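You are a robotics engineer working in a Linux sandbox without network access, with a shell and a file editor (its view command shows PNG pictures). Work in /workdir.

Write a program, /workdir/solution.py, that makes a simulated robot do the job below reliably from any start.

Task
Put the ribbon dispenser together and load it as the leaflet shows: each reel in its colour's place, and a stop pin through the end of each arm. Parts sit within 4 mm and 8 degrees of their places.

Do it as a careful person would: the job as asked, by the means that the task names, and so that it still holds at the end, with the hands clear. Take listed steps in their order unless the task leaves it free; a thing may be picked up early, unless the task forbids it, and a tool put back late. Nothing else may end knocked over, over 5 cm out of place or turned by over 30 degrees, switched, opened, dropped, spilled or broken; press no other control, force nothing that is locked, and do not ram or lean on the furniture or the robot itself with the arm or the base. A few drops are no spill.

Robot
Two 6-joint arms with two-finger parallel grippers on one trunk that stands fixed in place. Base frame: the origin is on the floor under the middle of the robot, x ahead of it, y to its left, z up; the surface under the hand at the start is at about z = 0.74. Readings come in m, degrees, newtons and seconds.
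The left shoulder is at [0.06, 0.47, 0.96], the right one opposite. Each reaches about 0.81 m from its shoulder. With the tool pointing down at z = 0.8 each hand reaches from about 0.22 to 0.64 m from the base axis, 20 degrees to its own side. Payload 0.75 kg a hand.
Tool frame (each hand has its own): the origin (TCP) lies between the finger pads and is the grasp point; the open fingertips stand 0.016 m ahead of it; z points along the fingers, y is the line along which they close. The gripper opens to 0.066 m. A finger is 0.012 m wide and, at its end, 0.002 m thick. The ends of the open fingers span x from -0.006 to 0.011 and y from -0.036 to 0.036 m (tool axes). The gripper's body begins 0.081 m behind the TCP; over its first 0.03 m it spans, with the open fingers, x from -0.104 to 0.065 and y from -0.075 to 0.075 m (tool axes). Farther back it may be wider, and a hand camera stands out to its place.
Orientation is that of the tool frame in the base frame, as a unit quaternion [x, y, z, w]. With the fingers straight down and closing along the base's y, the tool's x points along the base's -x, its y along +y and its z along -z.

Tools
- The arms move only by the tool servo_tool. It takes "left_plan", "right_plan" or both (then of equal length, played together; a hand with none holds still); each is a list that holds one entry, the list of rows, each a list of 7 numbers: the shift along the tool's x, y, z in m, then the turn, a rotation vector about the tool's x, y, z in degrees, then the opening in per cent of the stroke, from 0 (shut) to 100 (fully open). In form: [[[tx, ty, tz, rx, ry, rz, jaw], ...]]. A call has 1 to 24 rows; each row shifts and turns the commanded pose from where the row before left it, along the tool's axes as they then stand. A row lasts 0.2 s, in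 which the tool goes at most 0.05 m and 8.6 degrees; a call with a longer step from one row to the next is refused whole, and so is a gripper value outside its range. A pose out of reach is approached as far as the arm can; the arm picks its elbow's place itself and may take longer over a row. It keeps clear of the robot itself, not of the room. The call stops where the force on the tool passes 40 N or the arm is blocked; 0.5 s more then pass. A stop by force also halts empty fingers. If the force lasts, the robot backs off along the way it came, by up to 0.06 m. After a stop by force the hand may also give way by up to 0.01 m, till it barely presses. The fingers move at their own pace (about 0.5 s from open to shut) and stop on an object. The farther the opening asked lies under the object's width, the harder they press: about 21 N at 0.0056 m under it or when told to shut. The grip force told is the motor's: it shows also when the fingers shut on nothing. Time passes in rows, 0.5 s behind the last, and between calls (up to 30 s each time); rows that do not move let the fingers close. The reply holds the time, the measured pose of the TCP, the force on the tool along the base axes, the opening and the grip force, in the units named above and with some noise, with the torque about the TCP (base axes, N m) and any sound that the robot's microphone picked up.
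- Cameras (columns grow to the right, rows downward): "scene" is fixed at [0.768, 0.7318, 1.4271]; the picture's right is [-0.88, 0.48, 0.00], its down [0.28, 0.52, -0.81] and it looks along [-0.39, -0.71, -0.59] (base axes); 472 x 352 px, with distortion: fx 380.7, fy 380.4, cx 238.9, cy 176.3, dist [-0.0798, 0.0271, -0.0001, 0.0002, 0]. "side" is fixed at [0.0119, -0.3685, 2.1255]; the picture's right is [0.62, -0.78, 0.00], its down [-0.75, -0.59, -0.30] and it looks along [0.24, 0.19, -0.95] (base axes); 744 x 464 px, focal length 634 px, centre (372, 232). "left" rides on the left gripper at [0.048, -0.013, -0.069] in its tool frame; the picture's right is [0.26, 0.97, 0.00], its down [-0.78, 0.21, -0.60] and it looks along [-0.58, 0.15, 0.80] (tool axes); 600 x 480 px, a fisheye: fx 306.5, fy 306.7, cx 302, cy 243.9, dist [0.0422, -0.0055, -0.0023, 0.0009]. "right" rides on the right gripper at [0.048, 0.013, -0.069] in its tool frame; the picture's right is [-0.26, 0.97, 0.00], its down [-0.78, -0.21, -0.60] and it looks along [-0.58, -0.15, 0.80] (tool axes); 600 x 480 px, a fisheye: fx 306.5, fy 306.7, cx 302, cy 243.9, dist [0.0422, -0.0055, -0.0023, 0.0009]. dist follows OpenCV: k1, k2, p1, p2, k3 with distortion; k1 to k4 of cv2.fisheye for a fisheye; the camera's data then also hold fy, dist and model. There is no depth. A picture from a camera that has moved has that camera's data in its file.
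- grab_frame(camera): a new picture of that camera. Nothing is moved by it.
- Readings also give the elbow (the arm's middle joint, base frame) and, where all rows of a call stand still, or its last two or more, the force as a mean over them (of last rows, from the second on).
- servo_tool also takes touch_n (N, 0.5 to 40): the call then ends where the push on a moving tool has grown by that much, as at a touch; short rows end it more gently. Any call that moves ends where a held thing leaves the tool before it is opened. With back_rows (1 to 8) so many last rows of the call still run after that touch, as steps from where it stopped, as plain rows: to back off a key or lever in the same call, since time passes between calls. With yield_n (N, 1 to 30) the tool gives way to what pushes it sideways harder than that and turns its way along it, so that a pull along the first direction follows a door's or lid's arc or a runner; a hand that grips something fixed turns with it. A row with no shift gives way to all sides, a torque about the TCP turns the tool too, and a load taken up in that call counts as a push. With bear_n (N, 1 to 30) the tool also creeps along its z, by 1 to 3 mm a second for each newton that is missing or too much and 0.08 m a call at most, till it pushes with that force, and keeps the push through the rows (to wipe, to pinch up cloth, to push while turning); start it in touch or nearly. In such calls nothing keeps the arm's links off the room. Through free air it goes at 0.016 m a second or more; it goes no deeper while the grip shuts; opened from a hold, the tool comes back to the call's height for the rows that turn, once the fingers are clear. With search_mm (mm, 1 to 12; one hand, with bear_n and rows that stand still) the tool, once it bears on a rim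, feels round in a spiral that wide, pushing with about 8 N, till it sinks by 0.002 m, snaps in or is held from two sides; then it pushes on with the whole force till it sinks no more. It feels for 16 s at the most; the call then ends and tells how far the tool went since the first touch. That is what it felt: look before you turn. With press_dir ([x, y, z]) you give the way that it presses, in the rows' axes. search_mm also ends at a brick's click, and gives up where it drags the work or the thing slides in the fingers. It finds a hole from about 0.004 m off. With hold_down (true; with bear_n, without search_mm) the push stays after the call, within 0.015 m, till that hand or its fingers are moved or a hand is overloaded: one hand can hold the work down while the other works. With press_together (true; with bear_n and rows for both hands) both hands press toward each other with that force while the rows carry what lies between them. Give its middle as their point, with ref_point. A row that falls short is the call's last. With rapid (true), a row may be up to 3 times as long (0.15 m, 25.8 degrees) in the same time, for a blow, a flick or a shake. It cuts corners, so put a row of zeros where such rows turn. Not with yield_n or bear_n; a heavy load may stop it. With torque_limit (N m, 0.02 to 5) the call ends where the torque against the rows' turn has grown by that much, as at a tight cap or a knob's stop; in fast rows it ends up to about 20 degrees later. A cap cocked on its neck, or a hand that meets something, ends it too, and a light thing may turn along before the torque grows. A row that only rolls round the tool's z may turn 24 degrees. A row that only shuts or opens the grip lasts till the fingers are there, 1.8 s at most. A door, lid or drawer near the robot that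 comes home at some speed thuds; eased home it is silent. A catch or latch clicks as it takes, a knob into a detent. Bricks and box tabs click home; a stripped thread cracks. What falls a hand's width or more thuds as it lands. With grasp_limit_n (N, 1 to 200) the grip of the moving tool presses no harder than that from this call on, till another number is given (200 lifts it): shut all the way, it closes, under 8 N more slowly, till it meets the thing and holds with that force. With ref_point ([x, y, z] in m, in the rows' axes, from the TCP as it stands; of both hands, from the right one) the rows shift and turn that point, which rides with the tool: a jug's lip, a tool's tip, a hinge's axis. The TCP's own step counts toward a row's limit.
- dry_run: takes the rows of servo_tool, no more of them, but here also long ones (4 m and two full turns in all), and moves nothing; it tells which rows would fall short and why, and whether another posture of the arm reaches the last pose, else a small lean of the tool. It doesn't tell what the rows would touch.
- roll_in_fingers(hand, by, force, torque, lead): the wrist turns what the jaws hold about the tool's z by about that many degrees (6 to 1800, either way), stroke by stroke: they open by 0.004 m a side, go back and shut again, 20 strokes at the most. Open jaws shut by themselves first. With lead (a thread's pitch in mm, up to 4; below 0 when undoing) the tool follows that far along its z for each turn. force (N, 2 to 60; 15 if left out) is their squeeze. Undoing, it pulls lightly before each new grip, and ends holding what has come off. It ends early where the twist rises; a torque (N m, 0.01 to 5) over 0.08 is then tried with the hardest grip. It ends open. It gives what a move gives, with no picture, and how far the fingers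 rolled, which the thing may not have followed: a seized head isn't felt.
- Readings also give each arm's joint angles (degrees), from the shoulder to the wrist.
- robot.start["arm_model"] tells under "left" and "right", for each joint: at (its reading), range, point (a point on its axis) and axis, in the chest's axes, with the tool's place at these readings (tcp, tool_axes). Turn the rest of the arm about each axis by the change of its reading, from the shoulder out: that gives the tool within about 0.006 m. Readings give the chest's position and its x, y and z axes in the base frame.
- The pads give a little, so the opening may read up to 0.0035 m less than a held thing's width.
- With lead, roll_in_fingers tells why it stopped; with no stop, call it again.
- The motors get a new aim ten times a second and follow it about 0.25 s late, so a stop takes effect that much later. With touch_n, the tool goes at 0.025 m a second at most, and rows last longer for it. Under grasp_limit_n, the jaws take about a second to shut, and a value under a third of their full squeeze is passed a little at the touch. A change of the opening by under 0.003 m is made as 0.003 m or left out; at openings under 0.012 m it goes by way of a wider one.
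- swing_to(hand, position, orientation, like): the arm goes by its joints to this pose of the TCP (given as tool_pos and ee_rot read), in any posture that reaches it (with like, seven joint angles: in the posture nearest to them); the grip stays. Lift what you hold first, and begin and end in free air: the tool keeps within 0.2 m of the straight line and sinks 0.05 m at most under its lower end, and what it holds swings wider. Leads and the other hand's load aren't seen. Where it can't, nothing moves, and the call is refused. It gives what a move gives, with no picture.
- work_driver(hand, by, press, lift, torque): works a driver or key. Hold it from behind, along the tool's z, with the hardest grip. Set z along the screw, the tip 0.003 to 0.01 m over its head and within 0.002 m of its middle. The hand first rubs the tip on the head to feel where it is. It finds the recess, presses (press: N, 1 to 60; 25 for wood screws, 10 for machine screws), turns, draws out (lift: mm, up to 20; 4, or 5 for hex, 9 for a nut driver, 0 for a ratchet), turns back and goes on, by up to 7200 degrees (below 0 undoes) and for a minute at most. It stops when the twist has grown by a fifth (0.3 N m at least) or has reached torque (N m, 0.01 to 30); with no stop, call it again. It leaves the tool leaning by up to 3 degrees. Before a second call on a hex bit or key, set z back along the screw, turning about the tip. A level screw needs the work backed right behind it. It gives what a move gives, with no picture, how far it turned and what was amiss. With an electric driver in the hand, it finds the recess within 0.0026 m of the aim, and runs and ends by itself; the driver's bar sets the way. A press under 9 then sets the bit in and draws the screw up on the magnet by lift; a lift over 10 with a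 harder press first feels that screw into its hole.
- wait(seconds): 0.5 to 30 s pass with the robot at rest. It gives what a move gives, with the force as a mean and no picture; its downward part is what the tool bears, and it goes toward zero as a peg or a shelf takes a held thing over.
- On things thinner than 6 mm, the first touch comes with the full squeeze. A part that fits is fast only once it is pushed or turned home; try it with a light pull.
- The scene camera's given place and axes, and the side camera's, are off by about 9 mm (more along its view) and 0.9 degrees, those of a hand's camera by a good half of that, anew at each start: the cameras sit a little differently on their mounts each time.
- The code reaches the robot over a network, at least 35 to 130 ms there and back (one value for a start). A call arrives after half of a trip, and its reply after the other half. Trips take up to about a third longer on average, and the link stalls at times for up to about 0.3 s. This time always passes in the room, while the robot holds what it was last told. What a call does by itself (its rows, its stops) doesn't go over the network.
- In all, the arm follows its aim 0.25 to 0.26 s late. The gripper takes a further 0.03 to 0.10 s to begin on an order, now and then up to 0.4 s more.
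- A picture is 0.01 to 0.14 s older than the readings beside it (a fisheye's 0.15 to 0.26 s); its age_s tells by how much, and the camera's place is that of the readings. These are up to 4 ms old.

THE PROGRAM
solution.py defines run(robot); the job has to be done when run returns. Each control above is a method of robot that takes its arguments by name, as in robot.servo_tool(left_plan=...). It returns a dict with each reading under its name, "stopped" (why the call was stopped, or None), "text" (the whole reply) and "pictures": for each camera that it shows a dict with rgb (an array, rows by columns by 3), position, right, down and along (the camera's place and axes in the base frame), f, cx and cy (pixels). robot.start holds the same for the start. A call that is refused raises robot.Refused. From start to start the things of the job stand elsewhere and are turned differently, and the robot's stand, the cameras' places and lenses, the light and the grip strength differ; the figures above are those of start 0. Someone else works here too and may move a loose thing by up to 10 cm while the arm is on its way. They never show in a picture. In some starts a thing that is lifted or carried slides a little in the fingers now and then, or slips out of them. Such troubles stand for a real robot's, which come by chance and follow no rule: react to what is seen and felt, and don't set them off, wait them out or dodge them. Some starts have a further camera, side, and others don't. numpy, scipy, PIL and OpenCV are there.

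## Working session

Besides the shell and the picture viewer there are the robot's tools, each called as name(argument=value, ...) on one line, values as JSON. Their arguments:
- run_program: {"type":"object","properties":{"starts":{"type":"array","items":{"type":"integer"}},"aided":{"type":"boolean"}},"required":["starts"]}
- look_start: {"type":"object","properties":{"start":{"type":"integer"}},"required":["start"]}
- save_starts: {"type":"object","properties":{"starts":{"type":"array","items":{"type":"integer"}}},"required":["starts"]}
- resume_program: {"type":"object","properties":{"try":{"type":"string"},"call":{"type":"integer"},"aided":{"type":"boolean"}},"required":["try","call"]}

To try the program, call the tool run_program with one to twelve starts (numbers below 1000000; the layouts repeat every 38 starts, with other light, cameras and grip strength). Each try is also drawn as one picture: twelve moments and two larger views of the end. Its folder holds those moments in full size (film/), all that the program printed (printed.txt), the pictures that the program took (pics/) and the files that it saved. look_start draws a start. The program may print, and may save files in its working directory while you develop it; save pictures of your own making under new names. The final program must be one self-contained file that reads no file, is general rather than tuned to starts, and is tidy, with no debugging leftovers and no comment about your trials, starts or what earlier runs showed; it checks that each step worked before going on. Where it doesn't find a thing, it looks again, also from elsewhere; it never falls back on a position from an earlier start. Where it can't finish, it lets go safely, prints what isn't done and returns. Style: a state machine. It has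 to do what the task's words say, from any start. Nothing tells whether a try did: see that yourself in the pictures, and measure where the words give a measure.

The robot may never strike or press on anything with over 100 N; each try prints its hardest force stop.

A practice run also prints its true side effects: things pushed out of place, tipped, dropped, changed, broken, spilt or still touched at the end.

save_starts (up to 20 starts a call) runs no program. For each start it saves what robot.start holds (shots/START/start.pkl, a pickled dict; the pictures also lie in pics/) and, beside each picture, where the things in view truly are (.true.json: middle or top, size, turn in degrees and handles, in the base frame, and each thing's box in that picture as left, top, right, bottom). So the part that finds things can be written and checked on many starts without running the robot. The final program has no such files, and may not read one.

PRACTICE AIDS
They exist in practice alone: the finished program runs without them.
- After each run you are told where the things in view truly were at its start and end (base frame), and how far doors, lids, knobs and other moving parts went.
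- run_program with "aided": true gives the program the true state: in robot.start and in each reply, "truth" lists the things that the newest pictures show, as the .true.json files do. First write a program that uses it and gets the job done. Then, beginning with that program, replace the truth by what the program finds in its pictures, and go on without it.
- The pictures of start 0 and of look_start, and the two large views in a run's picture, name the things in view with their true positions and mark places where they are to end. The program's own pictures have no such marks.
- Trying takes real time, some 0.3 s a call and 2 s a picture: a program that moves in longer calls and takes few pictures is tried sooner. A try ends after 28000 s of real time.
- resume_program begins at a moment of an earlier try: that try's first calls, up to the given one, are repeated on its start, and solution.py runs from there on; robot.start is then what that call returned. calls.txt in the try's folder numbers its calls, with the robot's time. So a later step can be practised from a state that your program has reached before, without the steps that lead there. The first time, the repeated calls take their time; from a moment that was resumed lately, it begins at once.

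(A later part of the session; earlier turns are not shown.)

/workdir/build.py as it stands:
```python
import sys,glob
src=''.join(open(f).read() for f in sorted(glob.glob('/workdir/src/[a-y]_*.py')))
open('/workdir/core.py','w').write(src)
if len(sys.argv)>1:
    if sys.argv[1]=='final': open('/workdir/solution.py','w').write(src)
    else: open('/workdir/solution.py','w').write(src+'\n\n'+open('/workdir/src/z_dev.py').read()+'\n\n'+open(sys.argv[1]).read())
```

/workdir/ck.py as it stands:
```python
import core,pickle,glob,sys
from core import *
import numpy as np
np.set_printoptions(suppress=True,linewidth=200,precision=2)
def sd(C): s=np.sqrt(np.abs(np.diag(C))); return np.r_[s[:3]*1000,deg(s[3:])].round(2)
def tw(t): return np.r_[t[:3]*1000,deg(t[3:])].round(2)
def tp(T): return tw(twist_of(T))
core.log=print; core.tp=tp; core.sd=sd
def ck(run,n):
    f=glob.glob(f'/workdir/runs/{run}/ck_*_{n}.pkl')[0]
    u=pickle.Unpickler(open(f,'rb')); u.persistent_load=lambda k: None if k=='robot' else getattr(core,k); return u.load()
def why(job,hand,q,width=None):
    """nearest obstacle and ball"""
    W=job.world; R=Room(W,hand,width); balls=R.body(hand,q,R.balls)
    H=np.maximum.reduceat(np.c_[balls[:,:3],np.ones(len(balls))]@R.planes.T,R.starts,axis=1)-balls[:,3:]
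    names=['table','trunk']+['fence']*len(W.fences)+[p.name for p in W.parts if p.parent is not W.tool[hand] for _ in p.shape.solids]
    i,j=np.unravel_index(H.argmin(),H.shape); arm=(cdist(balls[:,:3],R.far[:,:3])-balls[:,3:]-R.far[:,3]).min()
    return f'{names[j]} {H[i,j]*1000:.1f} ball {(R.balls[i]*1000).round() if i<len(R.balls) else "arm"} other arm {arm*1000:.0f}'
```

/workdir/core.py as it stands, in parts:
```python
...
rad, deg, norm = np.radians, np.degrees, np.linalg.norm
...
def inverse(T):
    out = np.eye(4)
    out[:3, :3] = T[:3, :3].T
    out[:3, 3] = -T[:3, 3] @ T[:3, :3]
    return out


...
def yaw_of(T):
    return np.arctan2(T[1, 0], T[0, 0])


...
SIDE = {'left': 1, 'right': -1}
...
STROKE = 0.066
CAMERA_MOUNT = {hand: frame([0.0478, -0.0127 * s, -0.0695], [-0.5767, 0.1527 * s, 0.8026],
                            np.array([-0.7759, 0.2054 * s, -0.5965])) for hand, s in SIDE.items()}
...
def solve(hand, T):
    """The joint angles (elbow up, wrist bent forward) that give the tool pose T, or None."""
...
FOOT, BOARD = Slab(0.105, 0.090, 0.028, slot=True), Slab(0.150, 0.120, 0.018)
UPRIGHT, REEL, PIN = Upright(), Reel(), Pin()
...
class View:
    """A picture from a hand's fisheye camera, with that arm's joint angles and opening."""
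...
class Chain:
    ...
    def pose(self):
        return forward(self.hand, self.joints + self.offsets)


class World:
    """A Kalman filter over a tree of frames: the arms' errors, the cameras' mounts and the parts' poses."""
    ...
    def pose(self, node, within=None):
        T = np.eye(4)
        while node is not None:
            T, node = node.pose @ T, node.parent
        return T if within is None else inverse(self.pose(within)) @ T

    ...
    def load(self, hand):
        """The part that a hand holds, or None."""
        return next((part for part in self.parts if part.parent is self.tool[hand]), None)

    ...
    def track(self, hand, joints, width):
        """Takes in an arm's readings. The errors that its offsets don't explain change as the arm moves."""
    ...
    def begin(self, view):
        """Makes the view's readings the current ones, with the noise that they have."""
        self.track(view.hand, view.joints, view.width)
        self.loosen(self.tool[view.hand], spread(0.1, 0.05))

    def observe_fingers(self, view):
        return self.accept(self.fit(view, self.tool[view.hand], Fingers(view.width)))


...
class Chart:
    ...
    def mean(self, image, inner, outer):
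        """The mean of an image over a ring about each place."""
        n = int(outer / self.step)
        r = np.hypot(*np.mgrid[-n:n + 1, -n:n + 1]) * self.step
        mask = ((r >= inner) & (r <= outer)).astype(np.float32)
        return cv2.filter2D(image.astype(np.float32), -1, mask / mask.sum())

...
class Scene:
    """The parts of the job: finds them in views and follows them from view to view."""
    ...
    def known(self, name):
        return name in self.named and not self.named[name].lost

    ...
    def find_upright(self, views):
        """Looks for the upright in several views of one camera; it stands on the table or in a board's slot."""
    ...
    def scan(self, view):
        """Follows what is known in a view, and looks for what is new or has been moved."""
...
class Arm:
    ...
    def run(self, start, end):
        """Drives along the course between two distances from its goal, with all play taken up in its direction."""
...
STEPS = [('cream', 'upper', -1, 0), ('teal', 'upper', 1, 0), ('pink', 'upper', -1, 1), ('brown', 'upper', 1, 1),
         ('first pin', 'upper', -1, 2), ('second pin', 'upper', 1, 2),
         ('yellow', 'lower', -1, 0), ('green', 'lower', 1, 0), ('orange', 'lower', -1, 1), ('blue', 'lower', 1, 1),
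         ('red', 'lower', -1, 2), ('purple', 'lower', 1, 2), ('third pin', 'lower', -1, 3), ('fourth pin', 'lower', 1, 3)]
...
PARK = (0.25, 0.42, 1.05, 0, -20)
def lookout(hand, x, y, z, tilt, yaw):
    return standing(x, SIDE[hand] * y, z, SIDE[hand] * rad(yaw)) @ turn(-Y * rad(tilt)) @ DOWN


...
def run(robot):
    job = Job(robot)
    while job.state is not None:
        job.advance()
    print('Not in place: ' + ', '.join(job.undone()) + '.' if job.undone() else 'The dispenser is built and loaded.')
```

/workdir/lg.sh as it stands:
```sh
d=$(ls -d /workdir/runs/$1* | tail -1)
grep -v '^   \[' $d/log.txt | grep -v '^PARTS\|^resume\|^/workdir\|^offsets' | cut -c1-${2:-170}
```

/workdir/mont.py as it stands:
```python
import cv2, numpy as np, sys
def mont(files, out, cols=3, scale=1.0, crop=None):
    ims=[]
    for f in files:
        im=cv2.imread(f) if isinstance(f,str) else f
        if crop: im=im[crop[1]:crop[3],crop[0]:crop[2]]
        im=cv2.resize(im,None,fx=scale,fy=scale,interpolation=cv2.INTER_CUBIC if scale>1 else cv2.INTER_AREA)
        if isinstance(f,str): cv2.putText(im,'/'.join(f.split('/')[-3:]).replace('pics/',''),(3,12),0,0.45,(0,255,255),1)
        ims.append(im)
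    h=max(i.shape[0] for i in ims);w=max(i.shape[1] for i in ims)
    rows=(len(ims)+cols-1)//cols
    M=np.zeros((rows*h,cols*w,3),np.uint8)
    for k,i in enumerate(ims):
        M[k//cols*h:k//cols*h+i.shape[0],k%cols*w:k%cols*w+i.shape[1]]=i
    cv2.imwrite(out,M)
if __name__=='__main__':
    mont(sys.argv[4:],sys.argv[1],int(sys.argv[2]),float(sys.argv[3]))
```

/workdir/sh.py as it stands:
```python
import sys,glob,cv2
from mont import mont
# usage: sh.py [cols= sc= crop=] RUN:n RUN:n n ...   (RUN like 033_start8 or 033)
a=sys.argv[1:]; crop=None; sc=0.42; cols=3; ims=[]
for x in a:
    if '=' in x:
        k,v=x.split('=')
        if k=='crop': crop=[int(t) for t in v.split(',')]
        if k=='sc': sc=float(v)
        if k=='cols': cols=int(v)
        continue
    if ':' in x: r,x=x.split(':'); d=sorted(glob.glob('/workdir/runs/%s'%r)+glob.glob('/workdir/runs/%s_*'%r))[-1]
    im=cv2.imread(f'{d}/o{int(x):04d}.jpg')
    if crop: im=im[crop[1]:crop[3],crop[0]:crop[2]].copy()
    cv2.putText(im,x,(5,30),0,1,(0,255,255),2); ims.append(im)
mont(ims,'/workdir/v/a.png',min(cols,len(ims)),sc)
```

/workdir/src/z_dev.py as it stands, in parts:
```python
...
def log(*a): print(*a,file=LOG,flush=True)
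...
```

```bash
cd /workdir; ls runs/038_start6/pics | head -8; cat runs/038_start6/pics/$(ls runs/038_start6/pics | grep json | sed -n 5p) | head -c 700; echo; ls shots/6 shots/6/pics; head -c 900 shots/6/pics/000_scene.true.json; echo; sed -n 75,186p src/b_shapes.py | grep -v '^$' | sed -n 1,75p; ls -d runs/03[2-8]* | wc -l
```

```text
000_left.json
000_left.png
000_right.json
000_right.png
000_scene.json
000_scene.png
000_side.json
000_side.png
{"position": [0.2633, 0.2882, 1.1081], "right": [-0.251, 0.9669, 0.0451], "down": [0.8668, 0.2038, 0.4552], "along": [0.4308, 0.1534, -0.8893], "f": 306.5, "cx": 302.0, "cy": 243.9, "fy": 306.7, "dist": [0.0422, -0.0055, -0.0023, 0.0009], "model": "fisheye", "age_s": 0.216}
shots/6:
pics
start.pkl

shots/6/pics:
000_left.json
000_left.png
000_left.true.json
000_right.json
000_right.png
000_right.true.json
000_scene.json
000_scene.png
000_scene.true.json
000_side.json
000_side.png
000_side.true.json
{"time_s": 0.0, "things": [{"name": "dispenser foot", "centre": [0.557, -0.001, 0.754], "size": [0.21, 0.18, 0.028], "yaw": -171.0, "tilt": 0, "foot_top_z": [0.74, 0.768], "box": [155, 181, 238, 253]}, {"name": "dispenser upright", "centre": [0.507, 0.279, 0.81], "size": [0.208, 0.144, 0.132], "yaw": -90.0, "tilt": 0, "foot_top_z": [0.744, 0.876], "box": [215, 239, 285, 310]}, {"name": "ribbon reel", "centre": [0.397, 0.365, 0.77], "size": [0.053, 0.053, 0.025], "yaw": -90.0, "tilt": 0, "foot_top_z": [0.758, 0.783], "box": [288, 285, 310, 309]}, {"name": "ribbon reel", "centre": [0.324, -0.471, 0.77], "size": [0.053, 0.053, 0.025], "yaw": -88.0, "tilt": 0, "foot_top_z": [0.758, 0.783], "box": [207, 104, 220, 117]}, {"name": "ribbon reel", "centre": [0.313, 0.278, 0.77], "size": [0.053, 0.053, 0.025], "yaw": -90.0, "tilt": 0, "foot_top_z":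 [0.758, 0.783], "box": [299, 248, 320, 269]}, {"n
    def edges(self, eye):
        return []
    def nearest(self, T, other):
        """Of the poses in which the part looks as it does at T, the one nearest to another pose."""
        return frame(T[:3, 3], T[:3, 2], other[:3, 1]) if self.round else T
class Slab(Shape):
    """A board or the foot, with its origin in the middle of its top. The foot's slot runs along y."""
    def __init__(self, half_x, half_y, height, slot=False):
        super().__init__(box([-half_x, -half_y, -height], [half_x, half_y, 0]))
        self.half = np.array([half_x, half_y])
        self.lines = []
        for out, along in ((X, Y), (-X, Y), (Y, X), (-Y, X)):
            middle, reach = out * np.r_[self.half, 0], along * np.r_[self.half - 0.018, 0]
            self.lines.append(straight(middle - reach, middle + reach, 20, Z, out))
            self.lines.append(straight(middle - reach - height * Z, middle + reach - height * Z, 10, -Z, out))
            if slot:
                middle, reach = out * [0.0091, 0.030, 0], along * [0.005, 0.025, 0]
                self.lines.append(straight(middle - reach, middle + reach, 10 if out[0] else 4, Z, Z))
    def edges(self, eye):
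        return self.lines
    def nearest(self, T, other):
        return T if T[:3, 0] @ other[:3, 0] > 0 else T @ turn(np.pi * Z)
class Upright(Shape):
    """Origin at the root of the tenon; x along the rods, to the right as seen from the front; z up."""
    girth = 2 * PLATE_HALF
    def __init__(self):
        plate = np.array([[x, y, z] for x in (-PLATE_HALF, PLATE_HALF) for y, z in PLATE_OUTLINE])
        super().__init__(plate, box([-PLATE_HALF, -0.03, -TENON_DEPTH], [PLATE_HALF, 0.03, 0]),
                         *(cylinder([-end, y, z], [end, y, z], ROD_RADIUS) for y, z, _, end in RODS.values()))
        self.lines = []
        for s in (1, -1):
            for a, b, n, out in (((72, 5), (72, 94), 12, Y), ((-72, 5), (-72, 47), 7, -Y),
                                 ((-58, 64.5), (32, 107.5), 16, unit([0, -0.477, 1])),
                                 ((35, 0), (68, 0), 5, -Z), ((-35, 0), (-68, 0), 5, -Z),
                                 ((30, -4), (30, -16), 3, Y), ((-30, -4), (-30, -16), 3, -Y),
                                 ((-25, -20), (25, -20), 7, -Z)):
                ends = [np.r_[s * PLATE_HALF, np.array(p) * MM] for p in (a, b)]
                self.lines.append(straight(*ends, n, s * X, out))
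    def edges(self, eye):
        found = list(self.lines)
        for (y, z, hole, end), s in itertools.product(RODS.values(), (1, -1)):
            tip = np.array([s * end, y, z])
            found += flanks(np.array([s * 0.014, y, z]), tip - s * 0.003 * X, ROD_RADIUS, 12, eye)
            if norm(eye - tip) < 0.2:
                found.append(ring(tip - s * MM * X, s * X, ROD_RADIUS, 10))
                out = spokes(Z, 10)
                rim = 0.0021 * out + [s * hole, 0, 0]
                rim[:, 2] = np.sqrt(ROD_RADIUS ** 2 - rim[:, 1] ** 2)
                up = unit(rim * [0, 1, 1])
                found.append(edge(rim + [0, y, z], np.cross(up, out), up, up))
        return found
class Reel(Shape):
    """Origin in its middle, z along its bore."""
    round, girth = True, 2 * REEL_RADIUS
    def __init__(self):
        super().__init__(cylinder(-REEL_WIDTH / 2 * Z, REEL_WIDTH / 2 * Z, REEL_RADIUS))
        self.lines = [ring(s * REEL_WIDTH / 2 * Z, s * Z, radius, n, radius == REEL_RADIUS) for s in (1, -1)
                      for radius, n in ((BORE_RADIUS, 12), (HUB_RADIUS, 24), (REEL_RADIUS, 24))]
    def edges(self, eye):
        return self.lines + flanks(-0.009 * Z, 0.009 * Z, REEL_RADIUS, 4, eye)
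class Pin(Shape):
    """Origin under the head, z from the shaft to the head."""
    round, girth = True, 2 * PIN_RADIUS
    def __init__(self):
        head = np.vstack([cylinder(0 * Z, (PIN_HEAD - 0.0015) * Z, PIN_RADIUS), PIN_HEAD * Z + 0.0045 * spokes(Z, 16)])
        super().__init__(head, cylinder(-PIN_SHAFT * Z, 0 * Z, SHAFT_RADIUS))
        self.lines = [ring(PIN_HEAD * Z, Z, 0.0045, 16), ring(0 * Z, -Z, PIN_RADIUS, 20, True),
                      ring(-PIN_SHAFT * Z, -Z, SHAFT_RADIUS, 12, True)]
    def edges(self, eye):
        return (self.lines + flanks(0.001 * Z, (PIN_HEAD - 0.003) * Z, PIN_RADIUS, 6, eye)
                + flanks(-(PIN_SHAFT - 0.002) * Z, -0.002 * Z, SHAFT_RADIUS, 6, eye))
class Fingers(Shape):
    """Both fingers at some opening, in the tool frame, with the edges that the hand's own camera sees."""
    def __init__(self, width):
        super().__init__(*(finger_corners(width, s, (0, 0.03, 0.06, 0.095)) for s in (1, -1)))
40
```

```bash
cd /workdir; cat > sv.py <<'E'
"""offline replay of the surveys: python3 sv.py [run ...]"""
import sys,json,glob,os,re,time
from ck import *
from PIL import Image
core.log=lambda *a:None
def load_view(png,width):
    j=json.load(open(png[:-4]+'.json')); hand='left' if 'left' in os.path.basename(png) else 'right'
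    j['rgb']=np.array(Image.open(png).convert('RGB'))
    C=np.eye(4); C[:3,:3]=Rotation.from_matrix(np.array([j['right'],j['down'],j['along']]).T).as_matrix(); C[:3,3]=j['position']
    return View(j,hand,solve(hand,C@inverse(CAMERA_MOUNT[hand])),width)
def pics(run): return [p for p in sorted(glob.glob(f'runs/{run}/pics/*.png')) if not os.path.basename(p).startswith('000')]
def truth(n):
    out={}
    for cam in ('scene','side','left','right'):
        f=f'shots/{n%38}/pics/000_{cam}.true.json'
        if os.path.exists(f):
            for t in json.load(open(f))['things']: out[t['name'],tuple(t['centre'])]=t
    return list(out.values())
def survey(run):
    W=World(); S=Scene(W); P=pics(run)[:8]; V=[]
    for h in SIDE: W.track(h,solve(h,lookout(h,*PARK)),STROKE)
    for k,hand in enumerate(SIDE):
        views=[]
        for p,w in zip(P[4*k:4*k+4],(0.066,0.066,0.066,0.03)):
            v=load_view(p,w); W.begin(v); views.append(v); W.observe_fingers(v); S.scan(v)
        if hand=='left': S.find_upright(views)
        W.track(hand,solve(hand,lookout(hand,*PARK)),STROKE); V+=views
    return W,S,V
def judge(run):
    t=time.process_time(); W,S,V=survey(run); T=truth(int(run.split('start')[1])); out=[]; E={'left':[],'right':[]}
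    for name in ['left board','right board','foot','upright']+[s[0] for s in STEPS]:
        if not S.known(name): out.append('NO '+name); continue
        part=S.named[name]; P=W.pose(part); key={REEL:'ribbon',PIN:'stop pin',FOOT:'foot',BOARD:'board',UPRIGHT:'upright'}[part.shape]
        t0=min((x for x in T if key in x['name']),key=lambda x:norm(np.array(x['centre'][:2])-P[:2,3])); e=(P[:2,3]-t0['centre'][:2])*1000
        dy=(deg(yaw_of(P))-t0['yaw']+45)%90-45 if not part.shape.round else 0
        if part.shape is UPRIGHT: dy=(deg(yaw_of(P))-t0['yaw']+180)%360-180
        if part.shape is REEL: E['left' if P[1,3]>0 else 'right'].append(e)
        if norm(e)>(9 if part.shape is BOARD else 7) or abs(dy)>2.2: out.append(f'{name} {e.round(0)} {dy:.1f}')
        if part.shape is REEL and (t0['tilt'] or abs(P[2,2])<0.995): out.append(f"{name} tilt {deg(np.arccos(abs(P[2,2]))):.0f}/{t0['tilt']} z{P[2,3]*1000:.0f}")
    return f"{run[:3]}_{run.split('start')[1]:3} {time.process_time()-t:.0f}s "+' '.join(f"{np.mean(e,0).round(0)}+-{np.std(e,0).max():.1f}" for e in E.values() if e)+' | '+'; '.join(out)
if __name__=='__main__':
    runs=sys.argv[1:]
    if not runs:
        seen={}
        for d in sorted(glob.glob('runs/*')):
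            r=d[5:]
            if int(r[:3])>=33 and os.path.exists(d+'/log.txt') and open(d+'/log.txt').read(2000).count('STATE survey') and len(pics(r))>=8: seen[r.split('start')[1]]=r
        runs=list(seen.values())
    from multiprocessing import Pool
    with Pool(os.cpu_count()) as p:
        for l in p.map(judge,runs): print(l)
E
nproc; python3 build.py; OMP_NUM_THREADS=1 OPENBLAS_NUM_THREADS=1 timeout 550 python3 sv.py; python3 - <<'E'
from sv import *
for n in range(38):
    for t in truth(n):
        if t['tilt']: print(n,t['name'],t['centre'],t['tilt'])
E
```

```text
2
11 ribbon reel [0.263, 0.34, 0.767] 40multiprocessing.pool.RemoteTraceback: 
"""
Traceback (most recent call last):
  File "/workdir/sv.py", line 34, in judge
    t0=min((x for x in T if key in x['name']),key=lambda x:norm(np.array(x['centre'][:2])-P[:2,3])); e=(P[:2,3]-t0['centre'][:2])*1000
ValueError: min() iterable argument is empty
"""

The above exception was the direct cause of the following exception:

Traceback (most recent call last):
  File "/workdir/sv.py", line 51, in <module>
    for l in p.map(judge,runs): print(l)
             ~~~~~^^^^^^^^^^^^
ValueError: min() iterable argument is empty
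```

```bash
cd /workdir; python3 - <<'E'
s=open('sv.py').read()
s=s.replace("        t0=min((x for x in T if key in x['name'])","        if not any(key in x['name'] and norm(np.array(x['centre'][:2])-P[:2,3])<(0.15 if key=='board' else 9) for x in T): continue\n        t0=min((x for x in T if key in x['name'])")
open('sv.py','w').write(s)
E
export OMP_NUM_THREADS=1 OPENBLAS_NUM_THREADS=1; time timeout 570 python3 sv.py
```

```text
035_0   12s [ 0. -1.]+-0.5 [-4. -2.]+-0.9 | NO first pin; NO second pin; NO third pin; NO fourth pin
033_1   13s [ 5. -5.]+-1.0 [-2. -5.]+-0.7 | upright [ 6. -6.] -0.7; cream [ 6. -3.] 0.0; first pin [-3. -7.] 0.0; yellow [ 6. -5.] 0.0
034_2   12s [-3.  3.]+-0.6 [-4.  2.]+-0.1 | 
035_3   11s [ 2. -3.]+-0.9 [-4. -3.]+-0.8 | third pin [-5. -5.] 0.0; NO fourth pin
035_5   11s [-3.  1.]+-0.6 [-4. -0.]+-0.4 | 
034_8   11s [-5. -3.]+-0.2 [-4. -4.]+-0.4 | 
034_10  13s [8. 4.]+-0.6 [11.  3.]+-0.4 | foot [10.  4.] -0.2; upright [11.  6.] -0.4; cream [8. 5.] 0.0; teal [11.  3.] 0.0; pink [8. 4.] 0.0; brown [11.  3.] 0.0; first pin [13.  5.] 0.0; second pin [13.  3.] 0.0; yellow [8. 4.] 0.0; green [11.  3.] 0.0; orange [12.  3.] 0.0; blue [8. 3.] 0.0; red [9. 4.] 0.0; purple [11.  2.] 0.0; third pin [13.  5.] 0.0; fourth pin [13.  4.] 0.0
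038_20  16s [ 4. -2.]+-0.4 [ 6. -5.]+-0.5 | teal [ 6. -5.] 0.0; brown [ 6. -4.] 0.0; first pin [ 6. -5.] 0.0; green [ 6. -5.] 0.0; orange [ 6. -5.] 0.0; purple [ 5. -5.] 0.0; third pin [ 6. -4.] 0.0; fourth pin [ 6. -4.] 0.0
035_30  14s [-3. 11.]+-4.2 [-6.  3.]+-0.8 | foot [-9.  4.] 0.3; upright [ 1. 19.] 1.6; cream [-3. 12.] 0.0; pink [ 3. 15.] 0.0; brown [-7.  4.] 0.0; first pin [-7.  4.] 0.0; yellow [-3. 14.] 0.0; blue [-10.   4.] 0.0; red [-0. 12.] 0.0; purple [-7.  2.] 0.0; fourth pin [-6.  5.] 0.0
035_15  15s [-11.   0.]+-0.8 [-4.  0.]+-0.6 | foot [-7.  1.] 1.1; upright [-9.  4.] 0.3; cream [-12.   0.] 0.0; pink [-10.   1.] 0.0; NO first pin; NO second pin; yellow [-11.   1.] 0.0; blue [-10.  -0.] 0.0; red [-11.  -0.] 0.0; NO third pin; NO fourth pin
038_11  16s [-5.  0.]+-0.6 [-2.  0.]+-0.3 | NO second pin; NO red; NO third pin; NO fourth pin
038_12  16s [-1.  2.]+-0.5 [1. 1.]+-0.6 | NO fourth pin
038_13  16s [-8.  3.]+-1.2 [3. 1.]+-1.4 | upright [-7.  5.] 0.8; cream [-9.  3.] 0.0; yellow [-9.  3.] 0.0; red [-8.  2.] 0.0; NO fourth pin
038_16  12s [0. 1.]+-0.4 [2. 1.]+-0.3 | 
038_17  12s [ 4. -7.]+-0.6 [-2. -8.]+-0.6 | foot [ 0. -9.] -0.4; upright [  4. -11.] -0.9; cream [ 4. -7.] 0.0; teal [-2. -8.] 0.0; pink [ 3. -8.] 0.0; brown [-1. -8.] 0.0; first pin [-1. -9.] 0.0; second pin [-3. -9.] 0.0; yellow [ 4. -8.] 0.0; green [-2. -8.] 0.0; orange [-2. -8.] 0.0; blue [ 3. -7.] 0.0; red [ 4. -7.] 0.0; purple [-1. -7.] 0.0; third pin [-2. -9.] 0.0; fourth pin [-2. -9.] 0.0
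038_4   15s [3. 3.]+-0.4 [9. 4.]+-0.8 | foot [7. 5.] 0.0; teal [9. 4.] 0.0; brown [8. 4.] 0.0; first pin [10.  3.] 0.0; second pin [9. 4.] 0.0; green [10.  4.] 0.0; orange [10.  4.] 0.0; purple [8. 4.] 0.0; third pin [9. 5.] 0.0; fourth pin [9. 5.] 0.0
038_6   11s [-2. -3.]+-0.6 [-6. -4.]+-0.4 | NO left board; teal [-6. -5.] 0.0; first pin [-6. -6.] 0.0; second pin [-6. -6.] 0.0; green [-6. -4.] 0.0; orange [-6. -5.] 0.0; third pin [-5. -6.] 0.0; fourth pin [-5. -6.] 0.0
real	1m56.762s
user	3m42.104s
sys	0m2.495s
```

```bash
cd /workdir; ./lg.sh 038_start17 170 | awk '/STATE take_upright 0 at call 47/{p=1} /STATE take_reel 0/{p=0} p' | grep -v trim | head -34; python3 sh.py cols=3 sc=0.45 038_start17:$(grep -A12 'STATE take_upright 0 at call 47' runs/038_start17/log.txt | grep -m1 view | awk '{print $2}') $(./lg.sh 038_start17 | awk '/STATE take_upright 0 at call 47/{p=1} /STATE take_reel 0/{p=0} p' | grep view | awk '{print $2}' | sed -n 2,6p)
```

```text
STATE take_upright 0 at call 47, t=96.1, cpu=17
  view 45 l foot:1.00/25/5 right board:0.98/11/13 purple:0.87/27/0 brown:0.83/31/4 teal:0.99/27/1 orange:0.90/20/1 green:1.00/21/0
  view 50 l upright:0.87/30/3 left board:1.00/5/5 foot:0.98/3/0 pink:1.00/28/1
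  view 53 l upright:0.87/25/6 left board:1.00/3/2 foot:0.51/2/0 pink:1.00/6/0
TROUBLE take_upright 0 the upright does not show where it should be
STATE seat_upright 0 at call 61, t=114.9, cpu=18
  view 60 l upright:0.34/22/12 upright:0.33/22/9 upright:0.51/16/24 upright:0.45/28/6 left board:1.00/4/1 foot:1.00/3/0 pink:1.00/12/1
TROUBLE seat_upright 0 the upright does not show where it should be
STATE seat_upright 0 at call 68, t=138.1, cpu=21
  view 67 r foot:0.71/29/6 foot:0.71/29/3 upright:0.32/45/8 upright:0.34/44/14 upright:0.39/35/32 upright:0.37/34/7 right board:1.00/6/4 purple:0.71/18/7 brown:0.87/31/2 
TROUBLE seat_upright 0 the upright does not show where it should be
STATE seat_upright 0 at call 73, t=144.3, cpu=23
TROUBLE seat_upright 0 there is no room for the left hand
STATE seat_upright 0 at call 74, t=145.4, cpu=23
TROUBLE seat_upright 0 there is no room for the left hand
STATE put_down 0 at call 75, t=146.6, cpu=23
  view 72 r foot:0.60/27/0 foot:0.61/27/0 foot:0.61/27/0 foot:0.61/27/0 upright:0.31/44/4 upright:0.31/45/4 upright:0.29/44/18 upright:0.39/37/12 right board:1.00/7/0 pur
STATE place_foot 0 at call 81, t=163.3, cpu=23
STATE take_upright 0 at call 82, t=164.4, cpu=23
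  view 87 l upright:0.98/29/0 left board:0.94/6/8 foot:0.91/5/1 yellow:0.96/24/4 pink:0.97/31/1 cream:0.96/28/0 red:1.00/16/1 blue:0.91/9/0
  view 90 l upright:0.92/20/3 left board:1.00/3/1 foot:0.86/1/0 yellow:0.71/22/1 pink:0.88/11/0 red:0.95/14/1 cream:0.81/19/0
STATE seat_upright 0 at call 96, t=186.9, cpu=25
  view 95 l upright:0.92/18/1 left board:0.94/4/0 foot:1.00/1/2 yellow:0.83/20/1 pink:0.87/14/0 red:0.98/4/1 cream:0.92/29/1
  view 102 r foot:1.00/20/2 upright:0.79/50/8 upright:0.79/50/2
== [-0.18  5.07 -4.22  4.4  -4.67  0.15] [349.8   -2.57 -93.28]
  view 109 r foot:0.95/15/1 upright:0.86/52/16
== [-0.65  0.24 -8.82  4.61  0.56  0.03] [349.57  -0.94 -93.28]
  view 113 r foot:0.82/10/1 upright:0.94/38/10
== [ -0.78  -0.23 -19.6   -0.13   0.22   0.08] [348.92  -0.8  -93.37]
  view 117 r foot:0.76/9/0 foot:0.76/9/0 upright:0.84/34/3
== [ -0.14  -0.01 -19.61  -0.04   0.27   0.09] [348.8   -0.67 -93.31]
  view 121 r foot:0.93/9/0 upright:0.77/34/5 upright:0.82/34/1
```

View /workdir/v/a.png

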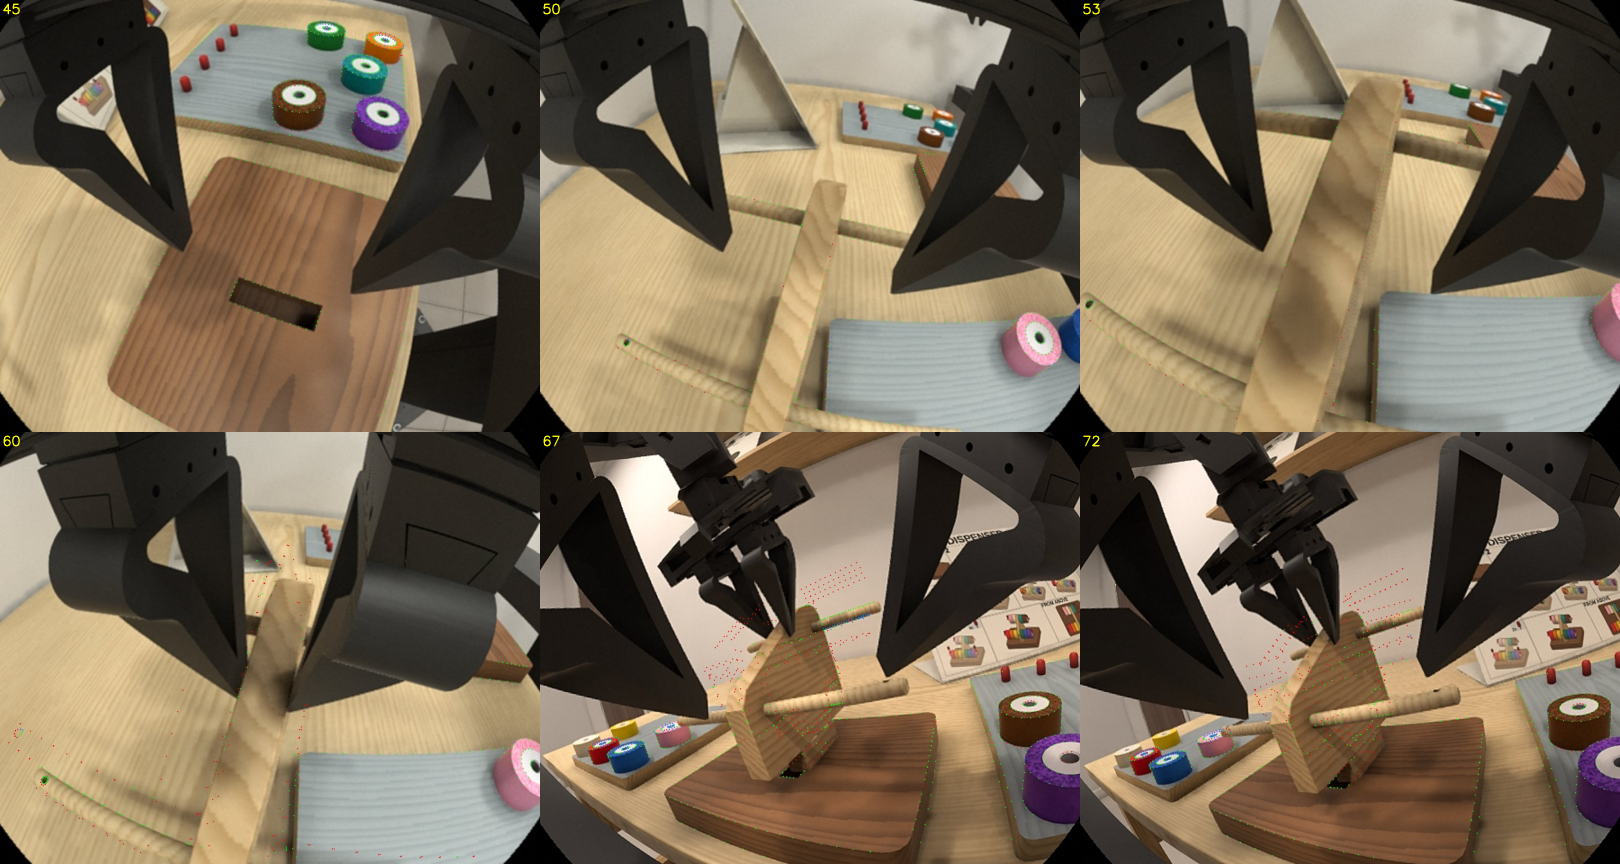

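save_starts(starts=[100,101,102,103,104,105,106,107,108,109,110,111,112,113,114,115,116,117,118,119])

```text
shots/100: start.pkl, pics/000_scene.true.json, pics/000_right.true.json, pics/000_left.true.json, pics/000_side.true.json
shots/101: start.pkl, pics/000_scene.true.json, pics/000_right.true.json, pics/000_left.true.json, pics/000_side.true.json
shots/102: start.pkl, pics/000_scene.true.json, pics/000_right.true.json, pics/000_left.true.json, pics/000_side.true.json
shots/103: start.pkl, pics/000_scene.true.json, pics/000_right.true.json, pics/000_left.true.json, pics/000_side.true.json
shots/104: start.pkl, pics/000_scene.true.json, pics/000_right.true.json, pics/000_left.true.json, pics/000_side.true.json
shots/105: start.pkl, pics/000_scene.true.json, pics/000_right.true.json, pics/000_left.true.json, pics/000_side.true.json
shots/106: start.pkl, pics/000_scene.true.json, pics/000_right.true.json, pics/000_left.true.json, pics/000_side.true.json
shots/107: start.pkl, pics/000_scene.true.json, pics/000_right.true.json, pics/000_left.true.json, pics/000_side.true.json
shots/108: start.pkl, pics/000_scene.true.json, pics/000_right.true.json, pics/000_left.true.json, pics/000_side.true.json
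shots/109: start.pkl, pics/000_scene.true.json, pics/000_right.true.json, pics/000_left.true.json, pics/000_side.true.json
shots/110: start.pkl, pics/000_scene.true.json, pics/000_right.true.json, pics/000_left.true.json, pics/000_side.true.json
shots/111: start.pkl, pics/000_scene.true.json, pics/000_right.true.json, pics/000_left.true.json, pics/000_side.true.json
shots/112: start.pkl, pics/000_scene.true.json, pics/000_right.true.json, pics/000_left.true.json, pics/000_side.true.json
shots/113: start.pkl, pics/000_scene.true.json, pics/000_right.true.json, pics/000_left.true.json, pics/000_side.true.json
shots/114: start.pkl, pics/000_scene.true.json, pics/000_right.true.json, pics/000_left.true.json, pics/000_side.true.json
shots/115: start.pkl, pics/000_scene.true.json, pics/000_right.true.json, pics/000_left.true.json, pics/000_side.true.json
shots/116: start.pkl, pics/000_scene.true.json, pics/000_right.true.json, pics/000_left.true.json, pics/000_side.true.json
shots/117: start.pkl, pics/000_scene.true.json, pics/000_right.true.json, pics/000_left.true.json, pics/000_side.true.json
shots/118: start.pkl, pics/000_scene.true.json, pics/000_right.true.json, pics/000_left.true.json, pics/000_side.true.json
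shots/119: start.pkl, pics/000_scene.true.json, pics/000_right.true.json, pics/000_left.true.json, pics/000_side.true.json
```

```bash
cd /workdir; awk '/STATE take_upright 0 at call 47/{p=1} /STATE take_upright 0 at call 82/{p=0} p' runs/038_start17/log.txt | grep '^   \[\|trim' | cut -c1-175; python3 - <<'E'
import cv2
from mont import mont
import glob
P=sorted(glob.glob('runs/038_start17/pics/*left.png'))
print([p[-12:] for p in P[:14]])
E
python3 sh.py cols=2 sc=0.7 crop=100,150,1100,960 038_start17:60 95
```

```text
   [48] 100.5 servo l n=17  p=[0.5928, 0.2701, 0.8908] F=[1.6, -0.6, 1.6] w=0.066  
   [51] 104.1 servo l n=7  p=[0.5901, 0.2537, 0.8271] F=[1.1, 0.0, 2.3] w=0.066  
   [54] 106.7 servo l n=2  p=[0.591, 0.2523, 0.8228] F=[2.0, -0.7, 2.2] w=0.066  
    trim [-1.15  1.05  0.57 -0.08  0.08  0.08] -> [-0.93  0.01 -3.22  0.22  0.05  0.06]
   [55] 107.7 servo l n=2  p=[0.5889, 0.2528, 0.8243] F=[-0.5, -0.4, -3.0] w=0.066  
    trim [-0.93  0.01 -3.22  0.22  0.05  0.06] -> [-0.6   2.19 -1.79 -0.34 -0.07 -0.04]
   [56] 108.8 servo l n=2  p=[0.5911, 0.252, 0.828] F=[5.6, -1.7, -2.2] w=0.066  
    trim [-0.6   2.19 -1.79 -0.34 -0.07 -0.04] -> [ 0.71 -0.1   1.73  0.43  0.03 -0.37]
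   [57] 110.0 servo l n=1 {'grasp_limit_n': 200} p=[0.5916, 0.2516, 0.8293] F=[1.7, -0.9, 0.8] w=0.0175  
   [58] 111.8 servo l n=6  p=[0.5932, 0.2519, 0.859] F=[-1.0, 0.8, -5.2] w=0.0175  
   [62] 120.9 servo l n=24  p=[0.4094, 0.0529, 1.0436] F=[6.4, -10.2, 2.4] w=0.0175  
   [63] 124.3 servo l n=14  p=[0.3613, -0.0011, 0.8933] F=[-0.2, -0.1, 14.4] w=0.0175  
   [64] 130.4 servo r n=24  p=[0.3119, -0.178, 0.9782] F=[0.7, 1.1, 2.6] w=0.066  
   [65] 133.9 servo r n=14  p=[0.2442, -0.0756, 0.8777] F=[-1.4, -1.2, 2.6] w=0.066  
   [69] 139.3 servo l n=3  p=[0.3617, -0.0015, 0.8932] F=[0.5, 2.8, 14.7] w=0.0175  
   [70] 140.5 servo r n=2  p=[0.2471, -0.0708, 0.882] F=[-1.2, -2.5, -0.3] w=0.066  
   [76] 152.3 servo l n=24  p=[0.4389, 0.2574, 1.0018] F=[6.6, -4.6, 0.0] w=0.0175  
   [77] 156.3 servo l n=17  p=[0.4055, 0.338, 0.8815] F=[1.5, 0.9, 10.2] w=0.0175  
   [78] 158.7 servo l n=9  p=[0.4132, 0.332, 0.8671] F=[-4.6, 0.9, 36.2] w=0.019  
   [79] 159.8 servo l n=1 {'grasp_limit_n': 200} p=[0.4063, 0.3371, 0.8415] F=[-0.1, -0.6, 1.9] w=0.066  
   [80] 162.2 servo l n=9  p=[0.4063, 0.3372, 0.8869] F=[0.1, 0.3, -3.2] w=0.066  
['000_left.png', '009_left.png', '013_left.png', '017_left.png', '021_left.png', '049_left.png', '060_left.png', '066_left.png', '069_left.png', '078_left.png', '111_left.png', '115_left.png', '120_left.png', '162_left.png']
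```

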